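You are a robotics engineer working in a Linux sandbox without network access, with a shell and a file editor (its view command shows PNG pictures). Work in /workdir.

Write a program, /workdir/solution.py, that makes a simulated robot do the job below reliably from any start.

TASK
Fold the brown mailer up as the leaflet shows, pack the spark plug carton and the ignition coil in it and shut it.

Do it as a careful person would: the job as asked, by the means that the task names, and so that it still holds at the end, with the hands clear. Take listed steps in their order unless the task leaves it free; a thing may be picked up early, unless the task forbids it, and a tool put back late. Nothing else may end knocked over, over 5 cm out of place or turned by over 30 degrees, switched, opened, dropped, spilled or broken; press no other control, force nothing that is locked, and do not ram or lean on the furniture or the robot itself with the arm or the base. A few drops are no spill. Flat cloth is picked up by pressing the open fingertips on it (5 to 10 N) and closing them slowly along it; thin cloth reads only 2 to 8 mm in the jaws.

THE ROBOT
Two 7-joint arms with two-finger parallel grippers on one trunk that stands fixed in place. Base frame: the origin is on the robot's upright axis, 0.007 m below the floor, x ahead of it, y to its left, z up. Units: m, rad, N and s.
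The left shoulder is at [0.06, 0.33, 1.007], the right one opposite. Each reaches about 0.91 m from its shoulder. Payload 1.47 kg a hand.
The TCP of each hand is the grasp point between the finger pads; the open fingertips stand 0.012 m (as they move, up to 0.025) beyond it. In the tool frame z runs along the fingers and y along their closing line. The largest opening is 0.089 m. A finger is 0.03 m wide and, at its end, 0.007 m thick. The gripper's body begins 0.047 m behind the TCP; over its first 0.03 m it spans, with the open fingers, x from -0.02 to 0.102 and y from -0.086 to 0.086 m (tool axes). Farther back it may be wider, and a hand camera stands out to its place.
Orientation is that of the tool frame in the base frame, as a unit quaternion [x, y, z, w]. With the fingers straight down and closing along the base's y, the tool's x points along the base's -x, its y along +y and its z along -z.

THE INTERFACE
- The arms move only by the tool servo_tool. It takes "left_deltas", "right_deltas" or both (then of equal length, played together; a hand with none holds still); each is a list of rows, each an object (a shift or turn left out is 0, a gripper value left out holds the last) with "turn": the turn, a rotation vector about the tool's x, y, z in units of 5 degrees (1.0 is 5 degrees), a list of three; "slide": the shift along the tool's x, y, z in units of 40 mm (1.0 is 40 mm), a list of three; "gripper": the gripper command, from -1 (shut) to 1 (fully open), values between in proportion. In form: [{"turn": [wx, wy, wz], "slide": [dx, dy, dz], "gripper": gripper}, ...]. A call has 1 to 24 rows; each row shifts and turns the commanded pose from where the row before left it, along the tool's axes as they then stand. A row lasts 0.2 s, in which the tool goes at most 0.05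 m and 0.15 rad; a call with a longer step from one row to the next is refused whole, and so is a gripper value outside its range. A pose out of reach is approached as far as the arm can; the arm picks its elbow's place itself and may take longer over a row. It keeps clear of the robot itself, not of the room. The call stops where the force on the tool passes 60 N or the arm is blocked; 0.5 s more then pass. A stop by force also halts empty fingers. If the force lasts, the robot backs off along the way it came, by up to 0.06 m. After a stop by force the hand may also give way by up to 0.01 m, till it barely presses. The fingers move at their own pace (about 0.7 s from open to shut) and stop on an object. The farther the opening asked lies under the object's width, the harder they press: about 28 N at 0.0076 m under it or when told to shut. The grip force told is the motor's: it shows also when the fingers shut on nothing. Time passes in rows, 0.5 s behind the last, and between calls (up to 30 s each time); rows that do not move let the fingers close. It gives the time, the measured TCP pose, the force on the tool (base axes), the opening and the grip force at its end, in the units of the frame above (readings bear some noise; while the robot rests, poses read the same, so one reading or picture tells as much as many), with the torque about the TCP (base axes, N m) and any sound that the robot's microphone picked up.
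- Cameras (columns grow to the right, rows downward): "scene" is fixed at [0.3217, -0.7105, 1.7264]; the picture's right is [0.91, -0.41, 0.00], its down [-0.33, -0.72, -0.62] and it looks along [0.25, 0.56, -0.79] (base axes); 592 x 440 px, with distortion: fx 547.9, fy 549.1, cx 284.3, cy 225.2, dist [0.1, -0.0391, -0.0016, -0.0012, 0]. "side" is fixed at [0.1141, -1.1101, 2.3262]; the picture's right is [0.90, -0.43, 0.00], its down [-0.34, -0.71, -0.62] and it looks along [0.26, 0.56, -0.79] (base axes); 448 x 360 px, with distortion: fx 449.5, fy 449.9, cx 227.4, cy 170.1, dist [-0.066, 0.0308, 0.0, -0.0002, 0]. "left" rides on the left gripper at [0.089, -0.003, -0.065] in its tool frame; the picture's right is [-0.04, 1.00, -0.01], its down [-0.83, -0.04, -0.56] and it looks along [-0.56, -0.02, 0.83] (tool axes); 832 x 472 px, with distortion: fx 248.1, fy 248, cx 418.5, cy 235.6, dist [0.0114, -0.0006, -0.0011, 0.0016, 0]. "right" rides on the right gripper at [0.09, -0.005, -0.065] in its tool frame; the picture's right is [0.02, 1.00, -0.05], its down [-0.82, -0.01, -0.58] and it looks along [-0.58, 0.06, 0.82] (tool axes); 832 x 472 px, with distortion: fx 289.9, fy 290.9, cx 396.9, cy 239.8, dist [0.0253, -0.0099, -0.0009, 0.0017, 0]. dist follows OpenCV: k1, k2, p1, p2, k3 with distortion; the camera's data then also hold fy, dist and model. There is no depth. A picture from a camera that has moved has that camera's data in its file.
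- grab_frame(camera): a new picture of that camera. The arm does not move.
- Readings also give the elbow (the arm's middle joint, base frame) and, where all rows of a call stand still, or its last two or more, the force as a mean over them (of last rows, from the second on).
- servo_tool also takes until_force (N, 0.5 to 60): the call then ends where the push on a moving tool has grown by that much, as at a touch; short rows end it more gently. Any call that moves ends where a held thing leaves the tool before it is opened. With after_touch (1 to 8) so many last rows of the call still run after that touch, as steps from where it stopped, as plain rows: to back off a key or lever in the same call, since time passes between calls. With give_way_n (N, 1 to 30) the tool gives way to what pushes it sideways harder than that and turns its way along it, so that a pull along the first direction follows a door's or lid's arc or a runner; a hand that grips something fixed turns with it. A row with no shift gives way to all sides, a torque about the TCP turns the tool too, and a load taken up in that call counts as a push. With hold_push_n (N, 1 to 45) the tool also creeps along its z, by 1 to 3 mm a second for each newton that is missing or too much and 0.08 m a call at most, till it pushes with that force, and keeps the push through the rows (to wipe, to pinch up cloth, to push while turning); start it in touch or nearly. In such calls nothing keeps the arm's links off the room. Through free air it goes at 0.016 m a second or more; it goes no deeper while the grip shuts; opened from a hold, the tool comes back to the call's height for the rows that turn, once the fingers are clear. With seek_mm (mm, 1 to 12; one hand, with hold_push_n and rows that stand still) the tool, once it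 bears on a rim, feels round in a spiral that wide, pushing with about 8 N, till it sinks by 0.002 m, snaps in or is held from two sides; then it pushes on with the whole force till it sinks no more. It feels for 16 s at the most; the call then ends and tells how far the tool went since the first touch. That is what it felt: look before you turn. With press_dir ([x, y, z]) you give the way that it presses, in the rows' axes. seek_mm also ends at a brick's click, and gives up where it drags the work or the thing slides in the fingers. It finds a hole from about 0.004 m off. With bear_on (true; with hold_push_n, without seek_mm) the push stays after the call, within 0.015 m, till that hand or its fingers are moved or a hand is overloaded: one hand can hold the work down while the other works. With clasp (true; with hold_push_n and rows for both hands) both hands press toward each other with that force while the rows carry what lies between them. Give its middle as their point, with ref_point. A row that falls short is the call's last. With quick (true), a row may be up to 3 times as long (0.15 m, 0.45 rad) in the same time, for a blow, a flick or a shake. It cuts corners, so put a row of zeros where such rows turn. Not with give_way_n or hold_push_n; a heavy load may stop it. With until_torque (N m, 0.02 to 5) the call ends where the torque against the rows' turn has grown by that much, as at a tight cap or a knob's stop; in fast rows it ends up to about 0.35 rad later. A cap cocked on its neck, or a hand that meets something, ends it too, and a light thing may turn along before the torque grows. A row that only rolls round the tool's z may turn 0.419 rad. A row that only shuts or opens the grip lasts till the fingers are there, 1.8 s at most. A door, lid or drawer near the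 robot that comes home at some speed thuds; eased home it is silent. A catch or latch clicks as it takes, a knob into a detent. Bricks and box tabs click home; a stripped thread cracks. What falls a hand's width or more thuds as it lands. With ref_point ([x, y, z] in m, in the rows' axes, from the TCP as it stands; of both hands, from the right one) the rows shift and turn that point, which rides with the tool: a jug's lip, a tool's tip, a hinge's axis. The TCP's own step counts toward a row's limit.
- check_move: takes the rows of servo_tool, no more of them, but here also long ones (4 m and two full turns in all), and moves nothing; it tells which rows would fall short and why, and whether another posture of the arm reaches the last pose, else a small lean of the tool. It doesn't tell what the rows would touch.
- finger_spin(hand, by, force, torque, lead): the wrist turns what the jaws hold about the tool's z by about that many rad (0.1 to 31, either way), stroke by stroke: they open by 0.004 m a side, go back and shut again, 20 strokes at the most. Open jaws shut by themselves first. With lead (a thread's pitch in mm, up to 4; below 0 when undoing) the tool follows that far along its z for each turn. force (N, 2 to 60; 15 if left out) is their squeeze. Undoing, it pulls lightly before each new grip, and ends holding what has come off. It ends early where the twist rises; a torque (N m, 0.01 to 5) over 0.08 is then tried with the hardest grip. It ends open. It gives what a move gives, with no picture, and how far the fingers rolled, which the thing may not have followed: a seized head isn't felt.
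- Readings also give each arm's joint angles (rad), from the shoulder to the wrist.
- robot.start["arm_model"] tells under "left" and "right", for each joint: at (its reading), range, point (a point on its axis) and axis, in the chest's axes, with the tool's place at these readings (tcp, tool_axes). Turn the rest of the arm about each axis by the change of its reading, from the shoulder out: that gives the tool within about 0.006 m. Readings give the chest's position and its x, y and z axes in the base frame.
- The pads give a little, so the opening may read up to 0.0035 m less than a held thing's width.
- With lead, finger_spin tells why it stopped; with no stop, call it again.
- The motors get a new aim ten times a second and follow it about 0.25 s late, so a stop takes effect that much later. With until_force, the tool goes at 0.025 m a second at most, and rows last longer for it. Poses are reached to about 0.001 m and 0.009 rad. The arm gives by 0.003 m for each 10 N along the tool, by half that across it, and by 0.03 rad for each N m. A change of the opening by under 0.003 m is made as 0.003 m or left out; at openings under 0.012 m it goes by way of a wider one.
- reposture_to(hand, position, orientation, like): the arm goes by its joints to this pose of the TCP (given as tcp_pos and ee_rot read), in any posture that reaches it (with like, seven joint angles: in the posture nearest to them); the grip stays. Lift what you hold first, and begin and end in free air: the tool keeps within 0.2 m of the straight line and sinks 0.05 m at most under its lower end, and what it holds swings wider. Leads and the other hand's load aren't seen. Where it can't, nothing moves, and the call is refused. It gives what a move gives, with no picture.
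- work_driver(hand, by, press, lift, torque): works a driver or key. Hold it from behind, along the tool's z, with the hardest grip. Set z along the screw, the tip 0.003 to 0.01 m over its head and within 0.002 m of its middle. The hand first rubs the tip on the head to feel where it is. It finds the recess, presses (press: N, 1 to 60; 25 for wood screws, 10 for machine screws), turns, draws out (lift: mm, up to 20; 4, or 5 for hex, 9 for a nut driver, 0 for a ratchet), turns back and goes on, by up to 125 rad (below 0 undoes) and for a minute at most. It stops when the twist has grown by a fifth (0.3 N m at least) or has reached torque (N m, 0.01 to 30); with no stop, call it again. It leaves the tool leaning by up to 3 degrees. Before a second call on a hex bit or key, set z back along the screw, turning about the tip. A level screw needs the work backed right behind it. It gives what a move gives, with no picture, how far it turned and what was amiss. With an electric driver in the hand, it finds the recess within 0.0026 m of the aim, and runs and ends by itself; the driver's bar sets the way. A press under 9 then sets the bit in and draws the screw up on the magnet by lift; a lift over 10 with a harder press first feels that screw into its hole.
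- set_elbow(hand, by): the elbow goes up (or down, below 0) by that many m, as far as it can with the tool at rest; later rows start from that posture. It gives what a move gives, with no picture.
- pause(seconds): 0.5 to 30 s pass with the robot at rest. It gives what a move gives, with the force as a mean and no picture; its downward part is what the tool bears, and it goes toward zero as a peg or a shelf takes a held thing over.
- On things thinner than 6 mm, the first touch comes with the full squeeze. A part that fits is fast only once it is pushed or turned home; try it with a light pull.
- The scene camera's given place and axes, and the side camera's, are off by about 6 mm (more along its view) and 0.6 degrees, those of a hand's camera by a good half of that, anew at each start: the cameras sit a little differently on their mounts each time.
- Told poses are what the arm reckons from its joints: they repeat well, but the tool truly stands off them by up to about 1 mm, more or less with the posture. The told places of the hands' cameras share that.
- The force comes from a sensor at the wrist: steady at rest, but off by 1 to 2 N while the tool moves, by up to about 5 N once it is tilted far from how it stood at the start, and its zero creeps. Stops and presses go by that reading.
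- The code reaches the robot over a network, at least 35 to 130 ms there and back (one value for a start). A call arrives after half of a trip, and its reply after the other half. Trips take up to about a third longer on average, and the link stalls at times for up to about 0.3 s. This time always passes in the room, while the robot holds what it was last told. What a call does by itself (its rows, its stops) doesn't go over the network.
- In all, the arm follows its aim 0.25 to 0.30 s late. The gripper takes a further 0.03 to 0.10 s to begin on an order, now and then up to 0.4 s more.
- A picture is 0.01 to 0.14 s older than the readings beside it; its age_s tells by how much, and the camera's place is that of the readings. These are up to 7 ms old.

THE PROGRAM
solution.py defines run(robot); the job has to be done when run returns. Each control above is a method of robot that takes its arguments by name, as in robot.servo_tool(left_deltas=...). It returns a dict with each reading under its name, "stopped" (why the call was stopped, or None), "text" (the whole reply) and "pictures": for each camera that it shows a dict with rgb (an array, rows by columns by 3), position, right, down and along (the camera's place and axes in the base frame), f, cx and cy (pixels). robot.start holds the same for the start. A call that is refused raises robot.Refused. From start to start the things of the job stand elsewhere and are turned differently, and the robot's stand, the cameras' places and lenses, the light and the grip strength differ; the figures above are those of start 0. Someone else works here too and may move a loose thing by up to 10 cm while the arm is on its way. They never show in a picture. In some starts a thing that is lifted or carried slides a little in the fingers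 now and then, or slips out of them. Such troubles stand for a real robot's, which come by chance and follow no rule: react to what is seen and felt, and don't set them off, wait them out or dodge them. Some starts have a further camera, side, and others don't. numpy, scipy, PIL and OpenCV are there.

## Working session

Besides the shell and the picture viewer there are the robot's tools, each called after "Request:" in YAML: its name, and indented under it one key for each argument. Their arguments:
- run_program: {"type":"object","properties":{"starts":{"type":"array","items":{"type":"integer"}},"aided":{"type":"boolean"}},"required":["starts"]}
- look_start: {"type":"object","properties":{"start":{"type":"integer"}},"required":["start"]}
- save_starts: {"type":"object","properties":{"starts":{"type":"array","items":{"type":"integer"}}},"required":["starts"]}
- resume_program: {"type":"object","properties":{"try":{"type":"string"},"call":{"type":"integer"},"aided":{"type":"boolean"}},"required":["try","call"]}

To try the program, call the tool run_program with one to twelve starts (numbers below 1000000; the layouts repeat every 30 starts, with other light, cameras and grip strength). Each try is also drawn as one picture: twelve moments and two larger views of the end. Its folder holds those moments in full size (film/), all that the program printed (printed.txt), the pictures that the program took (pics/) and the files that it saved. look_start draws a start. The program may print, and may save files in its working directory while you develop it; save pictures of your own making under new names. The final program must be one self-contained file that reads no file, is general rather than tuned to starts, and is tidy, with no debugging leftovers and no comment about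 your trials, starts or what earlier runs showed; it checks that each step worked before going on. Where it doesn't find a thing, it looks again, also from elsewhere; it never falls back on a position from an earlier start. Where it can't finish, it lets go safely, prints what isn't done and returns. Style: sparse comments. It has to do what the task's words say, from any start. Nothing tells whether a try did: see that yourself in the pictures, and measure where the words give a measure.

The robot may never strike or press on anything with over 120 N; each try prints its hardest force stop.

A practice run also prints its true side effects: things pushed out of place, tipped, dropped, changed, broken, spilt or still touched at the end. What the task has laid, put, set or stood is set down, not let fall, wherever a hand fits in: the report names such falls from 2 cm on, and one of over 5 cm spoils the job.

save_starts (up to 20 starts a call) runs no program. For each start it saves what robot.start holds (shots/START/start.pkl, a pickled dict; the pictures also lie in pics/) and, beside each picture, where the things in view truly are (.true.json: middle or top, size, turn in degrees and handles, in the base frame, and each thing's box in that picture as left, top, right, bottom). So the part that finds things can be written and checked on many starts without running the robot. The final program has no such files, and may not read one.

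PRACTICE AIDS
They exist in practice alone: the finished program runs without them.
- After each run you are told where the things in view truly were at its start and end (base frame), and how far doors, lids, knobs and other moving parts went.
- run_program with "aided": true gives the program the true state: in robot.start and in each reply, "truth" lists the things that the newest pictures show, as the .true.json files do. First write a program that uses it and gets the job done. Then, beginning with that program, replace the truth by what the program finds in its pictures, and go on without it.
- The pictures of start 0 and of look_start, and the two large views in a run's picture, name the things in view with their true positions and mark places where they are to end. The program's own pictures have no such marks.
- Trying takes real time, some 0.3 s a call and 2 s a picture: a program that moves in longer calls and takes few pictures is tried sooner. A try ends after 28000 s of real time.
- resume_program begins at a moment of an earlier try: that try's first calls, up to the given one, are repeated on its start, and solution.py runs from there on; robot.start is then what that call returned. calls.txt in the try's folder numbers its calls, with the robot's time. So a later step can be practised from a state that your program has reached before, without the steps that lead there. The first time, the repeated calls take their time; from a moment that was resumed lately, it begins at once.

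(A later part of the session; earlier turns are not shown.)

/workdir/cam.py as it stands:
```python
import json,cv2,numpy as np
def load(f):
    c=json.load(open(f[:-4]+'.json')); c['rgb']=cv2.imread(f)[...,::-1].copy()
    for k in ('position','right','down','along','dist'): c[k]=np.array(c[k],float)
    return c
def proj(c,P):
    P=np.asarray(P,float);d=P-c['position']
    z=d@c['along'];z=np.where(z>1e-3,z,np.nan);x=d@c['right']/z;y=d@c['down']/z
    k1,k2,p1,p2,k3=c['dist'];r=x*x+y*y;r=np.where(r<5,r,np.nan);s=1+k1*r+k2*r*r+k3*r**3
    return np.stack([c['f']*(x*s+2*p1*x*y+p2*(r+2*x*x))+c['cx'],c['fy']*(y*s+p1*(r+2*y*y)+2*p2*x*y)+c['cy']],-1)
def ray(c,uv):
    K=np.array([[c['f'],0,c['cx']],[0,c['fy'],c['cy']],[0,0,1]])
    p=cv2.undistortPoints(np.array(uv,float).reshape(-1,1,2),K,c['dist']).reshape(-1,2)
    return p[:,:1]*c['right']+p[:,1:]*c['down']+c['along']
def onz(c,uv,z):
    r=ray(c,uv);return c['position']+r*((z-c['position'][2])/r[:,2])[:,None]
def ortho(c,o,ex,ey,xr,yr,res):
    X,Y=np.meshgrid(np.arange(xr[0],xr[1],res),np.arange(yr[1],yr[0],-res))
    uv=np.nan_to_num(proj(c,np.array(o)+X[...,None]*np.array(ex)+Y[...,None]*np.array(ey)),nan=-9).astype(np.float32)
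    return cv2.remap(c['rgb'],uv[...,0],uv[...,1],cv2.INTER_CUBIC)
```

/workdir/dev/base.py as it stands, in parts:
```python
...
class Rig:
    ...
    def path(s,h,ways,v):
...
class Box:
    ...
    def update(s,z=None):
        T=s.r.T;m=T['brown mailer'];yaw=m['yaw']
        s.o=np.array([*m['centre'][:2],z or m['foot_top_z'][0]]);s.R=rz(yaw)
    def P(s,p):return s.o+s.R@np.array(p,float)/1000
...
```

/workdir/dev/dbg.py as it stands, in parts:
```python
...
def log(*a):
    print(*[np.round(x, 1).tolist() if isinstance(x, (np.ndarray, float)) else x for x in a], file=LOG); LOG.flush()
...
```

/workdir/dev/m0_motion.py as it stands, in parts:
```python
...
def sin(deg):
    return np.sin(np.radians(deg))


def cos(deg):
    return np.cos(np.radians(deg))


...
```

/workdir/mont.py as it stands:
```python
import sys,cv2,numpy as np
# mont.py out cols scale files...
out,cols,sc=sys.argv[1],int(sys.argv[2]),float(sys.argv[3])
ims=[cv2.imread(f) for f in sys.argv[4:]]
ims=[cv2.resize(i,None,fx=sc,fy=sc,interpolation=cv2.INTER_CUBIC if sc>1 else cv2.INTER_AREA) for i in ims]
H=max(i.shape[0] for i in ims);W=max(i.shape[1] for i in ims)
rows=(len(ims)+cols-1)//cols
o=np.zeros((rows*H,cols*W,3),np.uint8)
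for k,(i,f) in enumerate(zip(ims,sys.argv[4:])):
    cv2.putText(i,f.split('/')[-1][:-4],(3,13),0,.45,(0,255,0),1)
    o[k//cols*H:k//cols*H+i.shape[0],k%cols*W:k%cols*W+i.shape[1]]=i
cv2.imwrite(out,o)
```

```bash
cd /workdir
cp dev/m2_fold.py dev/old_m2_v039.py; cat summ.py; python3 summ.py
```

```text
import json,glob,pickle,numpy as np,cv2
ims=[]
for s in range(30):
    T={}
    for f in glob.glob(f'shots/{s}/pics/*.true.json'):
        for t in json.load(open(f))['things']: T[t['name']]=t
    d=pickle.load(open(f'shots/{s}/start.pkl','rb'))
    print(s,list(d['pictures']),d['left_tcp_pos'],d['right_tcp_pos'])
    for n,t in T.items():
        if 'moves' not in t: print('   ',n,t.get('centre',t.get('top')),t['size'],t['yaw'],t.get('tilt'))
    print('    ',[n.replace('brown mailer ','') for n in T if 'moves' in T[n]])
    ims.append(cv2.resize(d['pictures']['scene']['rgb'],(592,440)))
for k in range(0,30,6):
    cv2.imwrite(f'pics/sc{k}.png',np.vstack([np.hstack(ims[k:k+3]),np.hstack(ims[k+3:k+6])])[...,::-1])
0 ['scene', 'right', 'left', 'side'] [0.4344, 0.1584, 1.0419] [0.311, -0.6415, 1.0371]
    brown mailer [0.604, -0.085, 0.748] [0.179, 0.112, 0.002] -70.0 0
    spark plug carton [0.578, 0.23, 0.761] [0.093, 0.028, 0.028] 85.0 0
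    brown mailer inside [0.608, -0.084, 0.749] [0.137, 0.086] -70.0 None
    ignition coil [0.575, -0.403, 0.757] [0.059, 0.041, 0.02] -80.0 0
     ['left inner wall', 'left wall top', 'left front ear', 'left outer wall', 'left back ear', 'front wall', 'left lid wing', 'back wall']
1 ['scene', 'right', 'left', 'side'] [0.399, 0.235, 1.0798] [0.3623, -0.5926, 1.0312]
    brown mailer [0.454, 0.03, 0.741] [0.179, 0.112, 0.002] -32.0 0
    spark plug carton [0.59, -0.321, 0.753] [0.087, 0.026, 0.026] 149.0 0
    brown mailer inside [0.457, 0.033, 0.742] [0.137, 0.086] -32.0 None
    ignition coil [0.445, 0.311, 0.751] [0.06, 0.041, 0.022] -36.0 0
     ['left lid wing', 'left back ear', 'left wall top', 'left inner wall', 'left outer wall', 'lid', 'back wall', 'tuck flap', 'left front ear', 'right lid wing', 'right back ear', 'front wall']
2 ['scene', 'right', 'left', 'side'] [0.4278, 0.1778, 1.0788] [0.4958, -0.2466, 0.9972]
    brown mailer [0.584, -0.009, 0.75] [0.179, 0.112, 0.002] -131.0 0
    spark plug carton [0.643, 0.188, 0.761] [0.086, 0.025, 0.025] 7.0 0
    brown mailer inside [0.587, -0.012, 0.751] [0.137, 0.086] -131.0 None
    ignition coil [0.555, -0.271, 0.759] [0.065, 0.045, 0.021] 22.0 0
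     ['right inner wall', 'right back ear', 'right wall top', 'right outer wall', 'right lid wing', 'right front ear', 'back wall', 'lid', 'front wall', 'left front ear', 'tuck flap', 'left outer wall']
3 ['scene', 'right', 'left', 'side'] [0.438, 0.1497, 0.9914] [0.4209, -0.1927, 1.0187]
    brown mailer [0.578, -0.025, 0.743] [0.179, 0.112, 0.002] -144.0 0
    spark plug carton [0.648, 0.195, 0.754] [0.086, 0.025, 0.025] -43.0 0
    brown mailer inside [0.58, -0.028, 0.744] [0.137, 0.086] -144.0 None
    ignition coil [0.523, -0.374, 0.753] [0.064, 0.044, 0.022] 157.0 0
     ['right inner wall', 'front wall', 'right wall top', 'right outer wall', 'right back ear', 'right front ear', 'left front ear', 'right lid wing', 'left outer wall', 'back wall', 'left wall top', 'lid']
4 ['scene', 'right', 'left', 'side'] [0.4606, 0.045, 1.0169] [0.4459, -0.4055, 1.012]
    brown mailer [0.608, -0.178, 0.744] [0.179, 0.112, 0.002] -109.0 0
    spark plug carton [0.755, 0.026, 0.756] [0.085, 0.025, 0.025] 129.0 0
    brown mailer inside [0.612, -0.179, 0.746] [0.137, 0.086] -109.0 None
    ignition coil [0.537, -0.528, 0.755] [0.063, 0.043, 0.023] 2.0 0
     ['right inner wall', 'right wall top', 'left front ear', 'right front ear', 'right outer wall', 'front wall', 'left inner wall', 'left wall top', 'left outer wall', 'right back ear', 'right lid wing', 'left back ear']
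5 ['scene', 'right', 'left', 'side'] [0.4577, 0.0677, 0.9879] [0.4524, -0.3176, 0.9895]
    brown mailer [0.571, -0.058, 0.737] [0.179, 0.112, 0.002] -70.0 0
    spark plug carton [0.684, -0.467, 0.748] [0.084, 0.025, 0.025] -147.0 0
    brown mailer inside [0.575, -0.057, 0.738] [0.137, 0.086] -70.0 None
    ignition coil [0.708, 0.154, 0.746] [0.058, 0.04, 0.022] 76.0 0
     ['left front ear', 'left wall top', 'left inner wall', 'left outer wall', 'left back ear', 'right front ear', 'front wall', 'right inner wall', 'right wall top', 'back wall', 'right outer wall', 'left lid wing']
6 ['scene', 'right', 'left', 'side'] [0.4355, 0.1564, 1.0377] [0.4469, -0.6718, 1.0052]
    brown mailer [0.593, 0.017, 0.743] [0.179, 0.112, 0.002] -53.0 0
    spark plug carton [0.602, 0.299, 0.754] [0.085, 0.025, 0.025] -67.0 0
    brown mailer inside [0.596, 0.019, 0.744] [0.137, 0.086] -53.0 None
    ignition coil [0.603, -0.271, 0.752] [0.061, 0.042, 0.021] 178.0 0
     ['left inner wall', 'left wall top', 'left outer wall', 'left front ear', 'left back ear', 'front wall', 'left lid wing', 'back wall', 'lid', 'right front ear', 'right outer wall']
7 ['scene', 'right', 'left', 'side'] [0.3782, 0.1014, 1.0629] [0.4111, -0.2127, 1.0785]
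    brown mailer [0.593, -0.028, 0.739] [0.179, 0.112, 0.002] -100.0 0
    spark plug carton [0.674, -0.309, 0.752] [0.09, 0.027, 0.027] 40.0 0
    brown mailer inside [0.597, -0.029, 0.741] [0.137, 0.086] -100.0 None
    ignition coil [0.748, 0.234, 0.75] [0.059, 0.041, 0.023] 121.0 0
     ['left front ear', 'right front ear', 'front wall', 'right inner wall', 'right wall top', 'right outer wall', 'left outer wall', 'left wall top', 'left inner wall', 'right back ear']
8 ['scene', 'right', 'left', 'side'] [0.4432, 0.1338, 0.9994] [0.4083, -0.2177, 1.0242]
    brown mailer [0.582, -0.1, 0.74] [0.179, 0.112, 0.002] -33.0 0
    spark plug carton [0.531, -0.436, 0.753] [0.095, 0.028, 0.028] 13.0 0
    brown mailer inside [0.584, -0.097, 0.741] [0.137, 0.086] -33.0 None
    ignition coil [0.541, 0.256, 0.749] [0.063, 0.044, 0.022] -146.0 0
     ['left inner wall', 'left back ear', 'left lid wing', 'left wall top', 'left front ear', 'left outer wall', 'front wall', 'back wall', 'lid', 'right front ear', 'tuck flap', 'right outer wall']
9 ['scene', 'right', 'left', 'side'] [0.4428, 0.2388, 1.0501] [0.4329, -0.1637, 1.0207]
    brown mailer [0.536, 0.008, 0.751] [0.179, 0.112, 0.002] -115.0 0
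    spark plug carton [0.518, 0.395, 0.764] [0.095, 0.028, 0.028] 115.0 0
    brown mailer inside [0.54, 0.006, 0.752] [0.137, 0.086] -115.0 None
    ignition coil [0.554, -0.251, 0.761] [0.058, 0.04, 0.023] -119.0 0
     ['right inner wall', 'right wall top', 'right outer wall', 'right front ear', 'right back ear', 'left front ear', 'front wall', 'right lid wing', 'back wall', 'left inner wall', 'left wall top', 'left outer wall']
10 ['scene', 'right', 'left', 'side'] [0.4611, 0.0376, 0.9984] [0.4946, -0.4196, 1.0025]
    brown mailer [0.582, -0.134, 0.741] [0.179, 0.112, 0.002] -117.0 0
    spark plug carton [0.594, 0.141, 0.753] [0.093, 0.027, 0.027] 167.0 0
    brown mailer inside [0.586, -0.136, 0.742] [0.137, 0.086] -117.0 None
    ignition coil [0.493, -0.407, 0.751] [0.058, 0.04, 0.023] -114.0 0
     ['left front ear', 'right inner wall', 'front wall', 'right wall top', 'left outer wall', 'right outer wall', 'right back ear', 'left wall top', 'left inner wall', 'right front ear', 'right lid wing', 'left back ear']
11 ['scene', 'right', 'left', 'side'] [0.4542, 0.0904, 1.0494] [0.4108, -0.2786, 1.074]
    brown mailer [0.613, -0.083, 0.748] [0.179, 0.112, 0.002] -50.0 0
    spark plug carton [0.546, 0.182, 0.76] [0.09, 0.027, 0.027] 0.0 0
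    brown mailer inside [0.616, -0.081, 0.749] [0.137, 0.086] -50.0 None
    ignition coil [0.489, -0.368, 0.757] [0.058, 0.04, 0.02] 55.0 0
     ['left inner wall', 'left wall top', 'left outer wall', 'left front ear', 'left back ear', 'left lid wing', 'front wall', 'right front ear', 'back wall', 'lid', 'right outer wall', 'right wall top']
12 ['scene', 'right', 'left', 'side'] [0.3889, 0.0454, 1.0672] [0.418, -0.2723, 1.0794]
    brown mailer [0.568, -0.137, 0.748] [0.179, 0.112, 0.002] -71.0 0
    spark plug carton [0.516, 0.196, 0.76] [0.093, 0.027, 0.027] 141.0 0
    brown mailer inside [0.572, -0.135, 0.749] [0.137, 0.086] -71.0 None
    ignition coil [0.675, -0.449, 0.757] [0.063, 0.044, 0.021] 144.0 0
     ['left front ear', 'left inner wall', 'left wall top', 'right front ear', 'front wall', 'left outer wall', 'right outer wall', 'right wall top', 'right inner wall', 'left back ear', 'right back ear', 'back wall']
13 ['scene', 'right', 'left', 'side'] [0.4523, 0.0992, 1.0336] [0.4174, -0.2921, 1.0776]
    brown mailer [0.621, -0.115, 0.736] [0.179, 0.112, 0.002] 20.0 0
    spark plug carton [0.566, 0.208, 0.747] [0.083, 0.025, 0.025] 23.0 0
    brown mailer inside [0.619, -0.111, 0.737] [0.137, 0.086] 20.0 None
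    ignition coil [0.642, -0.445, 0.747] [0.062, 0.043, 0.024] 112.0 0
     ['tuck flap', 'left lid wing', 'lid', 'left back ear', 'back wall', 'right lid wing', 'left inner wall', 'left front ear', 'left wall top', 'left outer wall', 'right back ear', 'front wall']
14 ['scene', 'right', 'left', 'side'] [0.4831, 0.1259, 1.0072] [0.5355, -0.2918, 1.025]
    brown mailer [0.62, -0.088, 0.738] [0.179, 0.112, 0.002] 18.0 0
    spark plug carton [0.497, 0.255, 0.75] [0.094, 0.028, 0.028] -74.0 0
    brown mailer inside [0.619, -0.084, 0.739] [0.137, 0.086] 18.0 None
    ignition coil [0.474, -0.296, 0.747] [0.066, 0.046, 0.021] -1.0 0
     ['tuck flap', 'left lid wing', 'lid', 'left front ear', 'left back ear', 'back wall', 'right lid wing', 'front wall', 'left wall top', 'left outer wall', 'left inner wall', 'right back ear']
15 ['scene', 'right', 'left', 'side'] [0.4473, 0.1197, 1.0417] [0.4074, -0.2189, 1.0668]
    brown mailer [0.599, -0.129, 0.743] [0.179, 0.112, 0.002] -54.0 0
    spark plug carton [0.612, 0.18, 0.753] [0.082, 0.024, 0.024] 10.0 0
    brown mailer inside [0.602, -0.127, 0.744] [0.137, 0.086] -54.0 None
    ignition coil [0.507, -0.298, 0.753] [0.058, 0.04, 0.023] -93.0 0
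     ['left inner wall', 'left wall top', 'left outer wall', 'front wall', 'left back ear', 'left front ear', 'right front ear', 'left lid wing', 'right outer wall', 'back wall', 'right wall top', 'lid']
16 ['scene', 'right', 'left', 'side'] [0.5282, 0.0161, 1.0333] [0.3608, -0.2894, 1.0899]
    brown mailer [0.581, -0.283, 0.749] [0.179, 0.112, 0.002] 17.0 0
    spark plug carton [0.581, 0.186, 0.76] [0.085, 0.025, 0.025] -36.0 0
    brown mailer inside [0.58, -0.279, 0.75] [0.137, 0.086] 17.0 None
    ignition coil [0.633, -0.489, 0.758] [0.058, 0.04, 0.021] -17.0 0
     ['tuck flap', 'lid', 'right lid wing', 'left lid wing', 'left inner wall', 'left wall top', 'left back ear', 'left outer wall', 'back wall', 'right back ear', 'left front ear', 'right outer wall']
17 ['scene', 'right', 'left', 'side'] [0.4451, 0.127, 1.0613] [0.4616, -0.2944, 0.9856]
    brown mailer [0.605, -0.068, 0.737] [0.179, 0.112, 0.002] -71.0 0
    spark plug carton [0.613, -0.384, 0.748] [0.082, 0.024, 0.024] -32.0 0
    brown mailer inside [0.608, -0.067, 0.739] [0.137, 0.086] -71.0 None
    ignition coil [0.652, 0.299, 0.748] [0.059, 0.041, 0.023] -39.0 0
     ['right front ear', 'right inner wall', 'right wall top', 'front wall', 'right outer wall', 'left inner wall', 'left front ear', 'left wall top', 'left outer wall', 'right back ear', 'left back ear', 'back wall']
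18 ['scene', 'right', 'left', 'side'] [0.4385, 0.1475, 1.0182] [0.3936, -0.2428, 1.0567]
    brown mailer [0.619, -0.084, 0.749] [0.179, 0.112, 0.002] 15.0 0
    spark plug carton [0.704, 0.301, 0.76] [0.083, 0.025, 0.025] -75.0 0
    brown mailer inside [0.618, -0.08, 0.75] [0.137, 0.086] 15.0 None
    ignition coil [0.573, -0.281, 0.759] [0.059, 0.041, 0.021] 110.0 0
     ['left lid wing', 'tuck flap', 'lid', 'left back ear', 'left inner wall', 'left wall top', 'left front ear', 'back wall', 'left outer wall', 'right lid wing', 'right back ear', 'front wall']
19 ['scene', 'right', 'left', 'side'] [0.4221, 0.1889, 1.0483] [0.4067, -0.222, 1.0705]
    brown mailer [0.579, -0.008, 0.74] [0.179, 0.112, 0.002] -134.0 0
    spark plug carton [0.692, 0.285, 0.752] [0.09, 0.026, 0.026] -94.0 0
    brown mailer inside [0.582, -0.01, 0.741] [0.137, 0.086] -134.0 None
    ignition coil [0.714, -0.37, 0.749] [0.059, 0.041, 0.022] 103.0 0
     ['right inner wall', 'front wall', 'right wall top', 'left front ear', 'right outer wall', 'right back ear', 'right front ear', 'right lid wing', 'left outer wall', 'left wall top', 'left inner wall', 'back wall']
20 ['scene', 'right', 'left', 'side'] [0.4895, 0.0932, 0.9902] [0.4385, -0.3059, 0.9987]
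    brown mailer [0.618, -0.2, 0.744] [0.179, 0.112, 0.002] -6.0 0
    spark plug carton [0.802, 0.123, 0.757] [0.095, 0.028, 0.028] -142.0 0
    brown mailer inside [0.618, -0.196, 0.745] [0.137, 0.086] -6.0 None
    ignition coil [0.611, -0.387, 0.754] [0.06, 0.041, 0.022] 83.0 0
     ['left front ear', 'left lid wing', 'left inner wall', 'left wall top', 'left outer wall', 'tuck flap', 'front wall', 'lid', 'left back ear', 'back wall', 'right lid wing', 'right front ear']
21 ['scene', 'right', 'left', 'side'] [0.4181, 0.1986, 1.0557] [0.4201, -0.1926, 1.0646]
    brown mailer [0.455, 0.047, 0.743] [0.179, 0.112, 0.002] -110.0 0
    spark plug carton [0.434, 0.26, 0.755] [0.086, 0.026, 0.026] -156.0 0
    brown mailer inside [0.459, 0.045, 0.744] [0.137, 0.086] -110.0 None
    ignition coil [0.603, -0.264, 0.753] [0.063, 0.043, 0.022] -162.0 0
     ['left front ear', 'left outer wall', 'left wall top', 'left inner wall', 'right inner wall', 'right wall top', 'front wall', 'right outer wall', 'right back ear', 'left back ear', 'right front ear', 'right lid wing']
22 ['scene', 'right', 'left', 'side'] [0.4404, 0.1422, 1.0118] [0.451, -0.2857, 0.9746]
    brown mailer [0.642, -0.104, 0.734] [0.179, 0.112, 0.002] 136.0 0
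    spark plug carton [0.599, -0.414, 0.746] [0.091, 0.027, 0.027] 169.0 0
    brown mailer inside [0.639, -0.106, 0.735] [0.137, 0.086] 136.0 None
    ignition coil [0.651, 0.161, 0.744] [0.064, 0.044, 0.024] 88.0 0
     ['tuck flap', 'lid', 'right lid wing', 'left lid wing', 'back wall', 'right inner wall', 'right back ear', 'left back ear', 'right wall top', 'right outer wall', 'right front ear', 'left outer wall']
23 ['scene', 'right', 'left', 'side'] [0.3008, 0.4624, 1.0143] [0.4477, -0.4297, 1.0203]
    brown mailer [0.518, 0.278, 0.746] [0.179, 0.112, 0.002] -56.0 0
    spark plug carton [0.343, 0.642, 0.757] [0.085, 0.025, 0.025] 69.0 0
    brown mailer inside [0.521, 0.28, 0.747] [0.137, 0.086] -56.0 None
    ignition coil [0.841, 0.071, 0.755] [0.066, 0.046, 0.022] 174.0 0
     ['left inner wall', 'left wall top', 'left front ear', 'left outer wall', 'left back ear', 'front wall', 'left lid wing', 'back wall']
24 ['scene', 'right', 'left', 'side'] [0.4378, 0.2536, 0.9943] [0.4325, -0.1647, 1.0245]
    brown mailer [0.583, 0.053, 0.751] [0.179, 0.112, 0.002] -53.0 0
    spark plug carton [0.647, 0.321, 0.763] [0.088, 0.026, 0.026] -150.0 0
    brown mailer inside [0.586, 0.056, 0.752] [0.137, 0.086] -53.0 None
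    ignition coil [0.647, -0.319, 0.76] [0.066, 0.046, 0.02] 89.0 0
     ['left inner wall', 'left wall top', 'left outer wall', 'left back ear', 'left front ear', 'right front ear', 'left lid wing', 'front wall', 'back wall', 'right outer wall', 'right wall top', 'lid']
25 ['scene', 'right', 'left', 'side'] [0.4149, 0.2053, 1.087] [0.4266, -0.1797, 1.0719]
    brown mailer [0.575, -0.05, 0.749] [0.179, 0.112, 0.002] -60.0 0
    spark plug carton [0.554, 0.303, 0.76] [0.086, 0.025, 0.025] -68.0 0
    brown mailer inside [0.579, -0.048, 0.75] [0.137, 0.086] -60.0 None
    ignition coil [0.698, -0.26, 0.759] [0.058, 0.04, 0.023] -55.0 0
     ['front wall', 'right front ear', 'left inner wall', 'left wall top', 'left front ear', 'right outer wall', 'left outer wall', 'right wall top', 'left back ear', 'right inner wall', 'back wall', 'right back ear']
26 ['scene', 'right', 'left', 'side'] [0.5771, 0.2039, 0.9768] [0.5155, -0.315, 1.0266]
    brown mailer [0.598, -0.106, 0.74] [0.179, 0.112, 0.002] -18.0 0
    spark plug carton [0.636, 0.399, 0.751] [0.087, 0.026, 0.026] -85.0 0
    brown mailer inside [0.599, -0.102, 0.741] [0.137, 0.086] -18.0 None
    ignition coil [0.616, -0.319, 0.75] [0.063, 0.044, 0.022] -82.0 0
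     ['left lid wing', 'tuck flap', 'lid', 'left back ear', 'front wall', 'left front ear', 'back wall', 'right lid wing', 'right front ear', 'left outer wall', 'left wall top', 'left inner wall']
27 ['scene', 'right', 'left', 'side'] [0.4172, 0.2003, 1.0477] [0.5093, -0.2373, 0.991]
    brown mailer [0.588, -0.014, 0.741] [0.179, 0.112, 0.002] 122.0 0
    spark plug carton [0.635, -0.336, 0.752] [0.083, 0.024, 0.024] 40.0 0
    brown mailer inside [0.584, -0.016, 0.742] [0.137, 0.086] 122.0 None
    ignition coil [0.501, 0.39, 0.751] [0.064, 0.044, 0.022] 127.0 0
     ['left lid wing', 'left back ear', 'lid', 'tuck flap', 'back wall', 'left wall top', 'left inner wall', 'left outer wall', 'right inner wall', 'right wall top', 'right outer wall', 'right back ear']
28 ['scene', 'right', 'left', 'side'] [0.4486, 0.1156, 1.0459] [0.3968, -0.2379, 1.0796]
    brown mailer [0.425, -0.021, 0.748] [0.179, 0.112, 0.002] -170.0 0
    spark plug carton [0.392, -0.326, 0.76] [0.088, 0.026, 0.026] 21.0 0
    brown mailer inside [0.425, -0.025, 0.75] [0.137, 0.086] -170.0 None
    ignition coil [0.605, 0.235, 0.757] [0.063, 0.044, 0.021] 46.0 0
     ['front wall', 'left front ear', 'left outer wall', 'right lid wing', 'left wall top', 'tuck flap', 'lid', 'right front ear', 'left inner wall', 'right back ear', 'back wall', 'right outer wall']
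29 ['scene', 'right', 'left', 'side'] [0.4349, 0.1583, 0.9962] [0.4861, -0.2478, 1.0063]
    brown mailer [0.597, -0.024, 0.74] [0.179, 0.112, 0.002] -151.0 0
    spark plug carton [0.687, -0.374, 0.751] [0.086, 0.025, 0.025] -3.0 0
    brown mailer inside [0.598, -0.028, 0.741] [0.137, 0.086] -151.0 None
    ignition coil [0.588, 0.223, 0.749] [0.064, 0.045, 0.021] -57.0 0
     ['right lid wing', 'right back ear', 'right inner wall', 'front wall', 'right front ear', 'right wall top', 'right outer wall', 'lid', 'back wall', 'left front ear', 'tuck flap', 'left outer wall']
```

```bash
cd /workdir && cat > plan_view.py <<'E'
import sys,json,glob,cv2,numpy as np
from cam import *
def things(s):
    T={}
    for f in glob.glob(f'shots/{s}/pics/*.true.json'):
        t=json.load(open(f))
        for x in (t if isinstance(t,list) else t['things']): T[x['name']]=x
    return T
if __name__=='__main__':
    out=[]
    for s in map(int,sys.argv[2:]):
        T=things(s); z=T['brown mailer']['foot_top_z'][0]
        c=load(f'shots/{s}/pics/000_scene.png')
        im=ortho(c,[0,0,z],[0,-1,0],[1,0,0],(-.8,.8),(0,1.3),.005)[...,::-1].copy()
        px=lambda x,y:(int((.8-y)/.005),int((1.3-x)/.005))
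        for y in (.33,-.33): cv2.circle(im,px(.06,y),140,(0,255,255),1)
        cv2.putText(im,str(s),(5,18),0,.6,(0,0,255),2); out.append(im)
    while len(out)%5: out.append(out[0]*0)
    cv2.imwrite(sys.argv[1],np.vstack([np.hstack(out[i:i+5]) for i in range(0,len(out),5)]))
E
python3 plan_view.py pics/a.png $(seq 0 14); python3 plan_view.py pics/b.png $(seq 15 29)
```

```text
(no output)
```

View /workdir/pics/a.png

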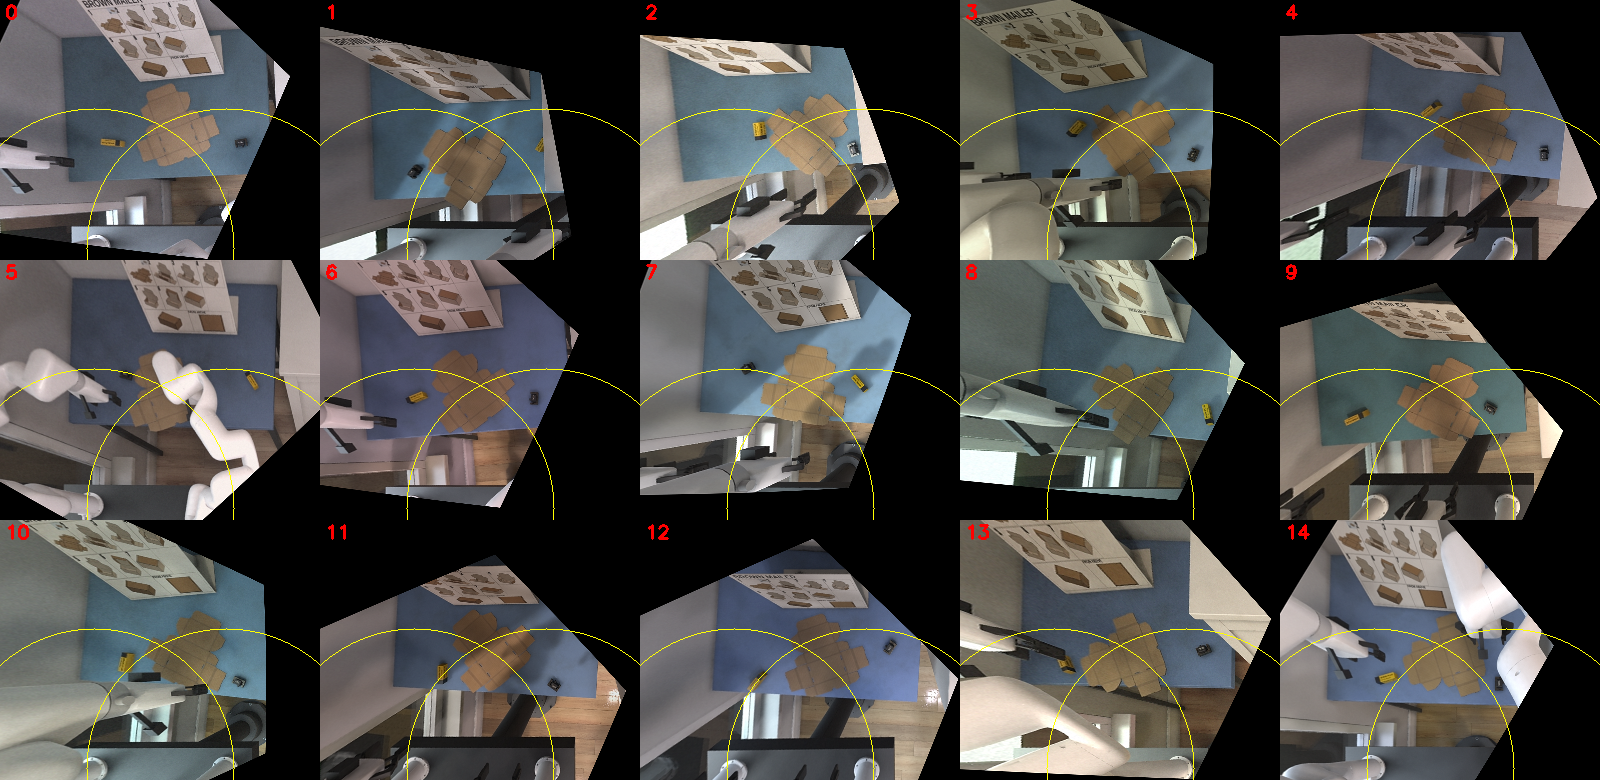

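View /workdir/pics/b.png

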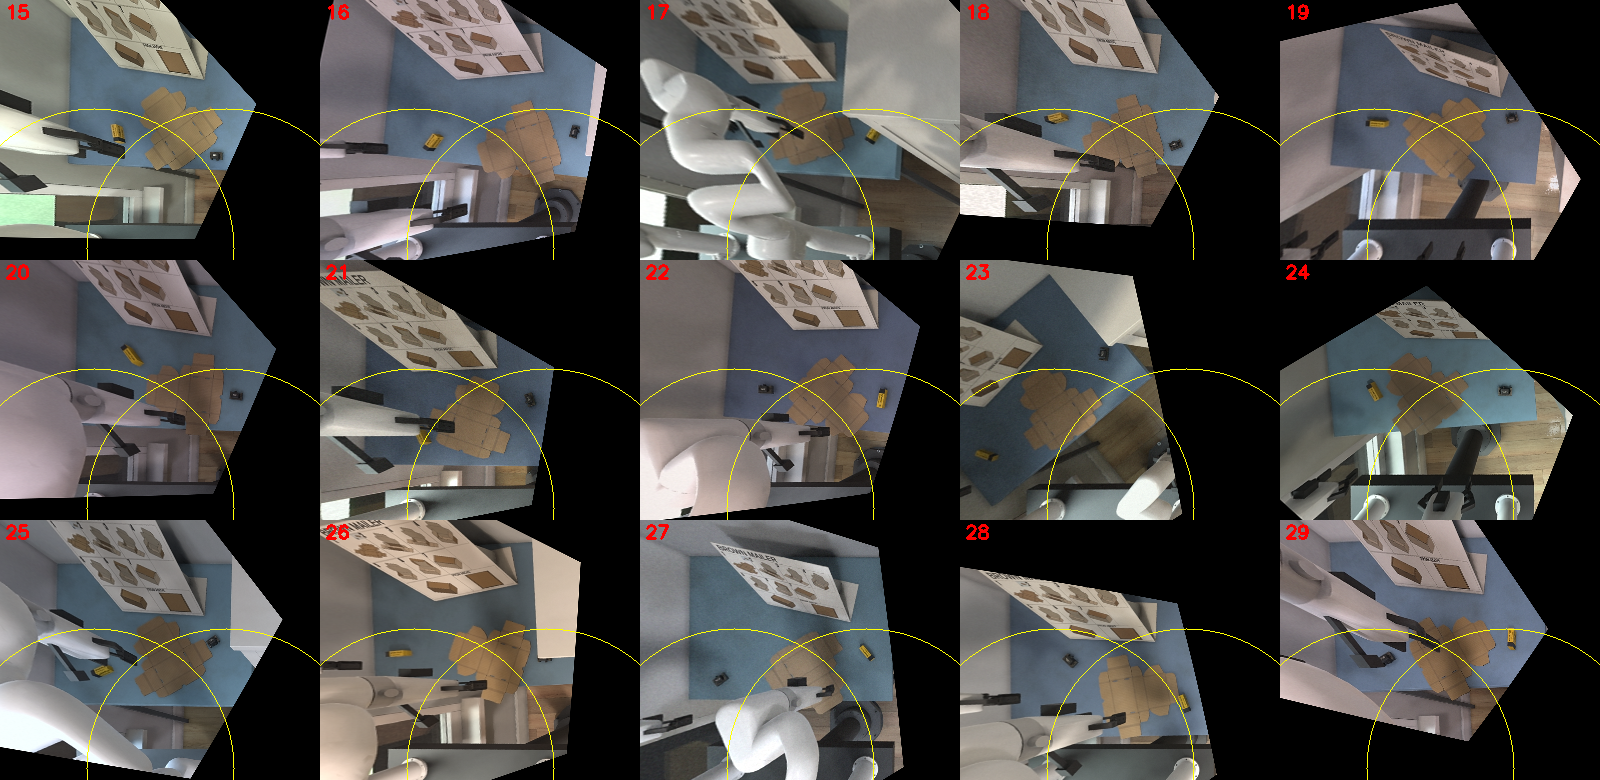

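```bash
cd /workdir
python3 - <<'E'
import cv2,numpy as np
from cam import *
from plan_view import things
rows=[]
for name in ('ignition coil','spark plug carton'):
    out=[]
    for s in range(30):
        T=things(s); best=None
        for h in ('left','right'):
            c=load(f'shots/{s}/pics/000_{h}.png'); uv=proj(c,T[name]['centre'])
            d=np.linalg.norm(np.array(T[name]['centre'])-c['position'])
            if 50<uv[0]<780 and 50<uv[1]<420 and (best is None or d<best[0]): best=(d,c,uv)
        if best:
            _,c,uv=best; u,v=map(int,uv); im=cv2.resize(c['rgb'][v-50:v+50,u-50:u+50,::-1],None,fx=1.6,fy=1.6,interpolation=cv2.INTER_CUBIC); cv2.putText(im,str(s),(3,14),0,.5,(0,255,0),1); out.append(im)
    out=(out+[out[0]*0]*20)[:20]
    rows+= [np.hstack(out[:10]),np.hstack(out[10:])]
cv2.imwrite('pics/a.png',np.vstack(rows))
E
python3 mont.py pics/b.png 3 0.62 shots/0/pics/000_left.png shots/6/pics/000_left.png shots/9/pics/000_right.png shots/22/pics/000_right.png shots/28/pics/000_left.png shots/11/pics/000_right.png
```

```text
(no output)
```

View /workdir/pics/a.png

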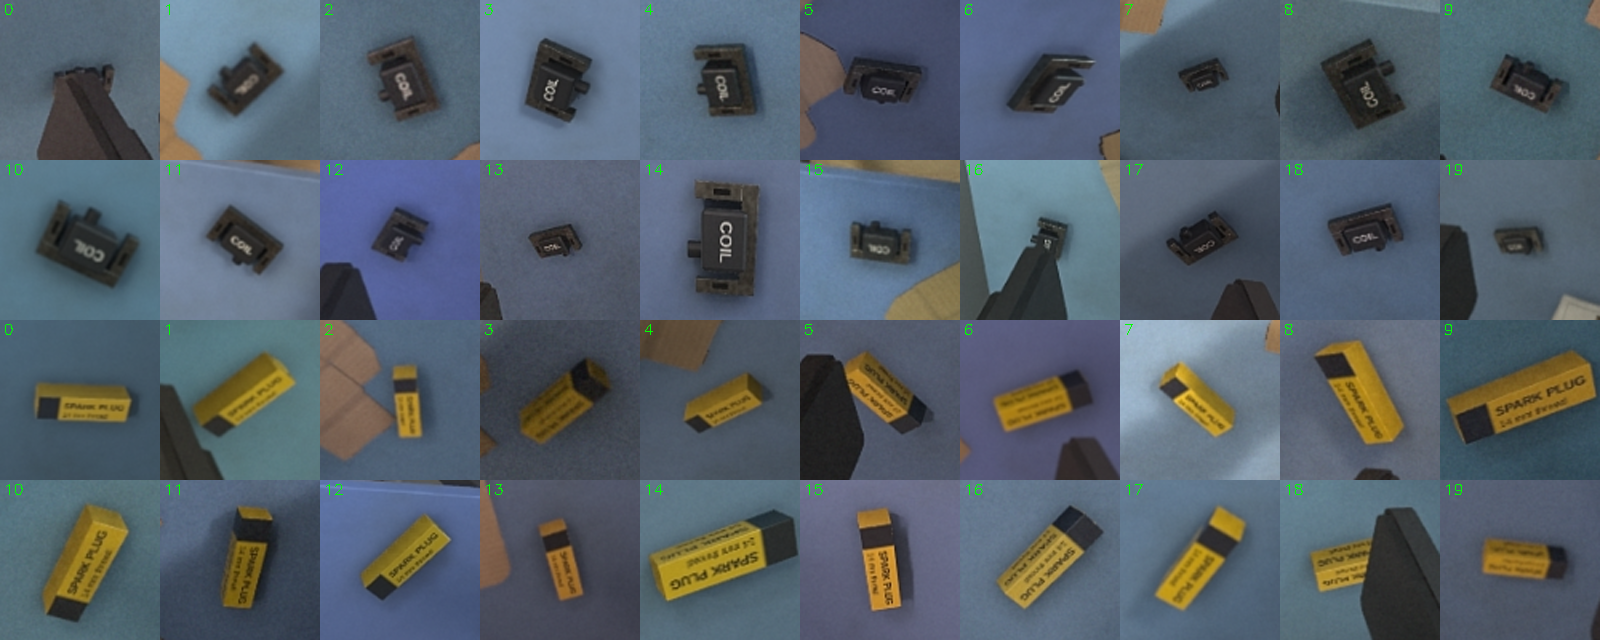

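View /workdir/pics/b.png

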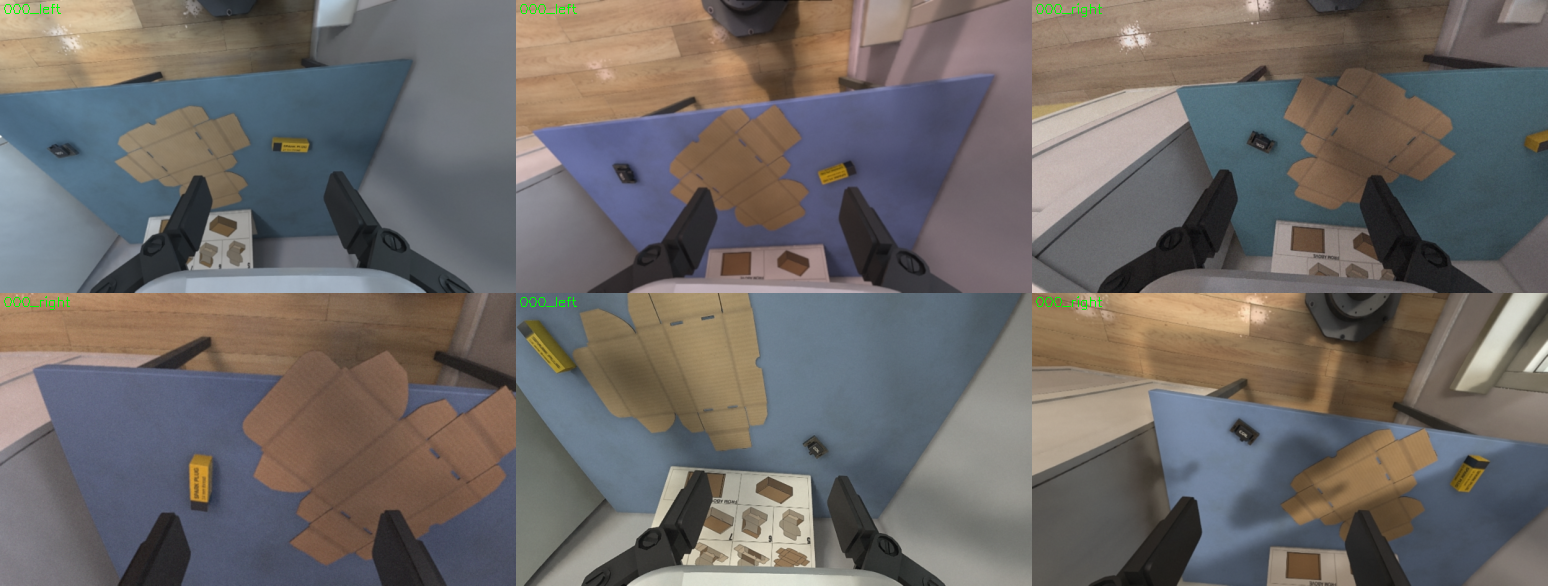

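```bash
cd /workdir && python3 - <<'E'
import cv2,numpy as np
from cam import *
from plan_view import things
R=[]
for s in range(30):
    T=things(s); m=T['brown mailer']; a=np.radians(m['yaw']); ex=np.array([np.cos(a),np.sin(a),0]); ey=np.array([-np.sin(a),np.cos(a),0])
    for h in ('left','right','scene'):
        c=load(f'shots/{s}/pics/000_{h}.png'); im=cv2.GaussianBlur(c['rgb'].astype('f4'),(0,0),1); L=np.log(im+6)
        F=np.dstack([L[...,0]-L[...,2],L[...,1]-(L[...,0]+L[...,2])/2,L.mean(2)])
        def get(P):
            uv=proj(c,P); ok=(uv[:,0]>0)&(uv[:,0]<im.shape[1]-1)&(uv[:,1]>0)&(uv[:,1]<im.shape[0]-1); uv=uv[ok].round().astype(int); return F[uv[:,1],uv[:,0]]
        g=np.random.rand(3000,2)*2-1
        card=get(m['centre']+g[:,:1]*.19*ex+g[:,1:]*.05*ey)
        tab=get(np.array(m['centre'])+np.c_[g[:,0]*.12+.06,g[:,1]*.35,0*g[:,0]])
        if len(card)<300: continue
        cw=np.percentile(card[:,0],75); card=card[card[:,0]>cw-.2]
        tw=np.percentile(tab[:,0],15); tab=tab[tab[:,0]<tw+.13]
        it=[]
        for n in ('ignition coil','spark plug carton'):
            v=get(np.array(T[n]['centre'])+np.c_[g*.008,0*g[:,0]+.01]); it+=list(np.median(v,0)) if len(v) else [np.nan]*3
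        R.append(np.r_[np.median(tab,0),np.median(card,0),it,np.percentile(F[...,0],[3,10])])
R=np.array(R); np.set_printoptions(precision=2,suppress=True,linewidth=150)
q=[0,5,25,50,75,95,100]
print('table',np.nanpercentile(R[:,:3],q,axis=0).T)
for n,k in (('card',3),('coil',6),('carton',9)): print(n,'- table',np.nanpercentile(R[:,k:k+3]-R[:,:3],q,axis=0).T)
print('card abs',np.nanpercentile(R[:,3:6],q,axis=0).T)
print('carton-card',np.nanpercentile(R[:,9:12]-R[:,3:6],q,axis=0).T)
print('pct-table',np.nanpercentile(R[:,12:]-R[:,:1],q,axis=0).T)
E
python3 - <<'E'
import sys; sys.path.insert(0,'/workdir')
import os; os.chdir('/workdir')
from cam import *
from plan_view import things
out=[]
for s,h in ((22,'right'),(28,'left'),(14,'left'),(13,'left')):
    m=things(s)['brown mailer']; a=np.radians(m['yaw']); ex=np.array([np.cos(a),np.sin(a),0]); ey=np.array([-np.sin(a),np.cos(a),0])
    out.append(ortho(load(f'shots/{s}/pics/000_{h}.png'),m['centre'],ex,ey,(-.22,.22),(-.13,.29),.0011))
cv2.imwrite('pics/a.png',np.hstack(out)[...,::-1])
E
```

```text
table [[-0.55 -0.42 -0.34 -0.29 -0.25 -0.19 -0.13]
 [-0.15 -0.08 -0.03  0.    0.05  0.09  0.12]
 [ 4.19  4.36  4.53  4.63  4.73  4.85  4.92]]
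card - table [[ 0.59  0.63  0.68  0.73  0.8   0.86  0.93]
 [-0.12 -0.04 -0.01  0.03  0.05  0.11  0.14]
 [-0.43 -0.28 -0.15 -0.03  0.05  0.28  0.35]]
coil - table [[ 0.03  0.18  0.28  0.33  0.37  0.45  0.5 ]
 [-0.12 -0.07 -0.04 -0.02  0.02  0.04  0.09]
 [-1.15 -0.96 -0.67 -0.46 -0.32 -0.14  0.67]]
carton - table [[ 0.05  1.17  1.34  1.5   1.64  1.85  2.02]
 [-0.    0.21  0.29  0.37  0.44  0.58  0.68]
 [-0.47 -0.36 -0.22 -0.11 -0.04  0.09  0.2 ]]
card abs [[ 0.24  0.3   0.38  0.43  0.48  0.58  0.65]
 [-0.04 -0.03 -0.01  0.02  0.05  0.09  0.13]
 [ 4.24  4.35  4.5   4.6   4.69  4.85  4.95]]
carton-card [[-0.68  0.45  0.62  0.74  0.86  1.07  1.18]
 [ 0.02  0.2   0.28  0.35  0.4   0.53  0.59]
 [-0.64 -0.43 -0.22 -0.07  0.02  0.14  0.32]]
pct-table [[-0.09 -0.06 -0.04 -0.02 -0.01 -0.01  0.12]
 [-0.06 -0.03 -0.01 -0.    0.    0.02  0.25]]
```

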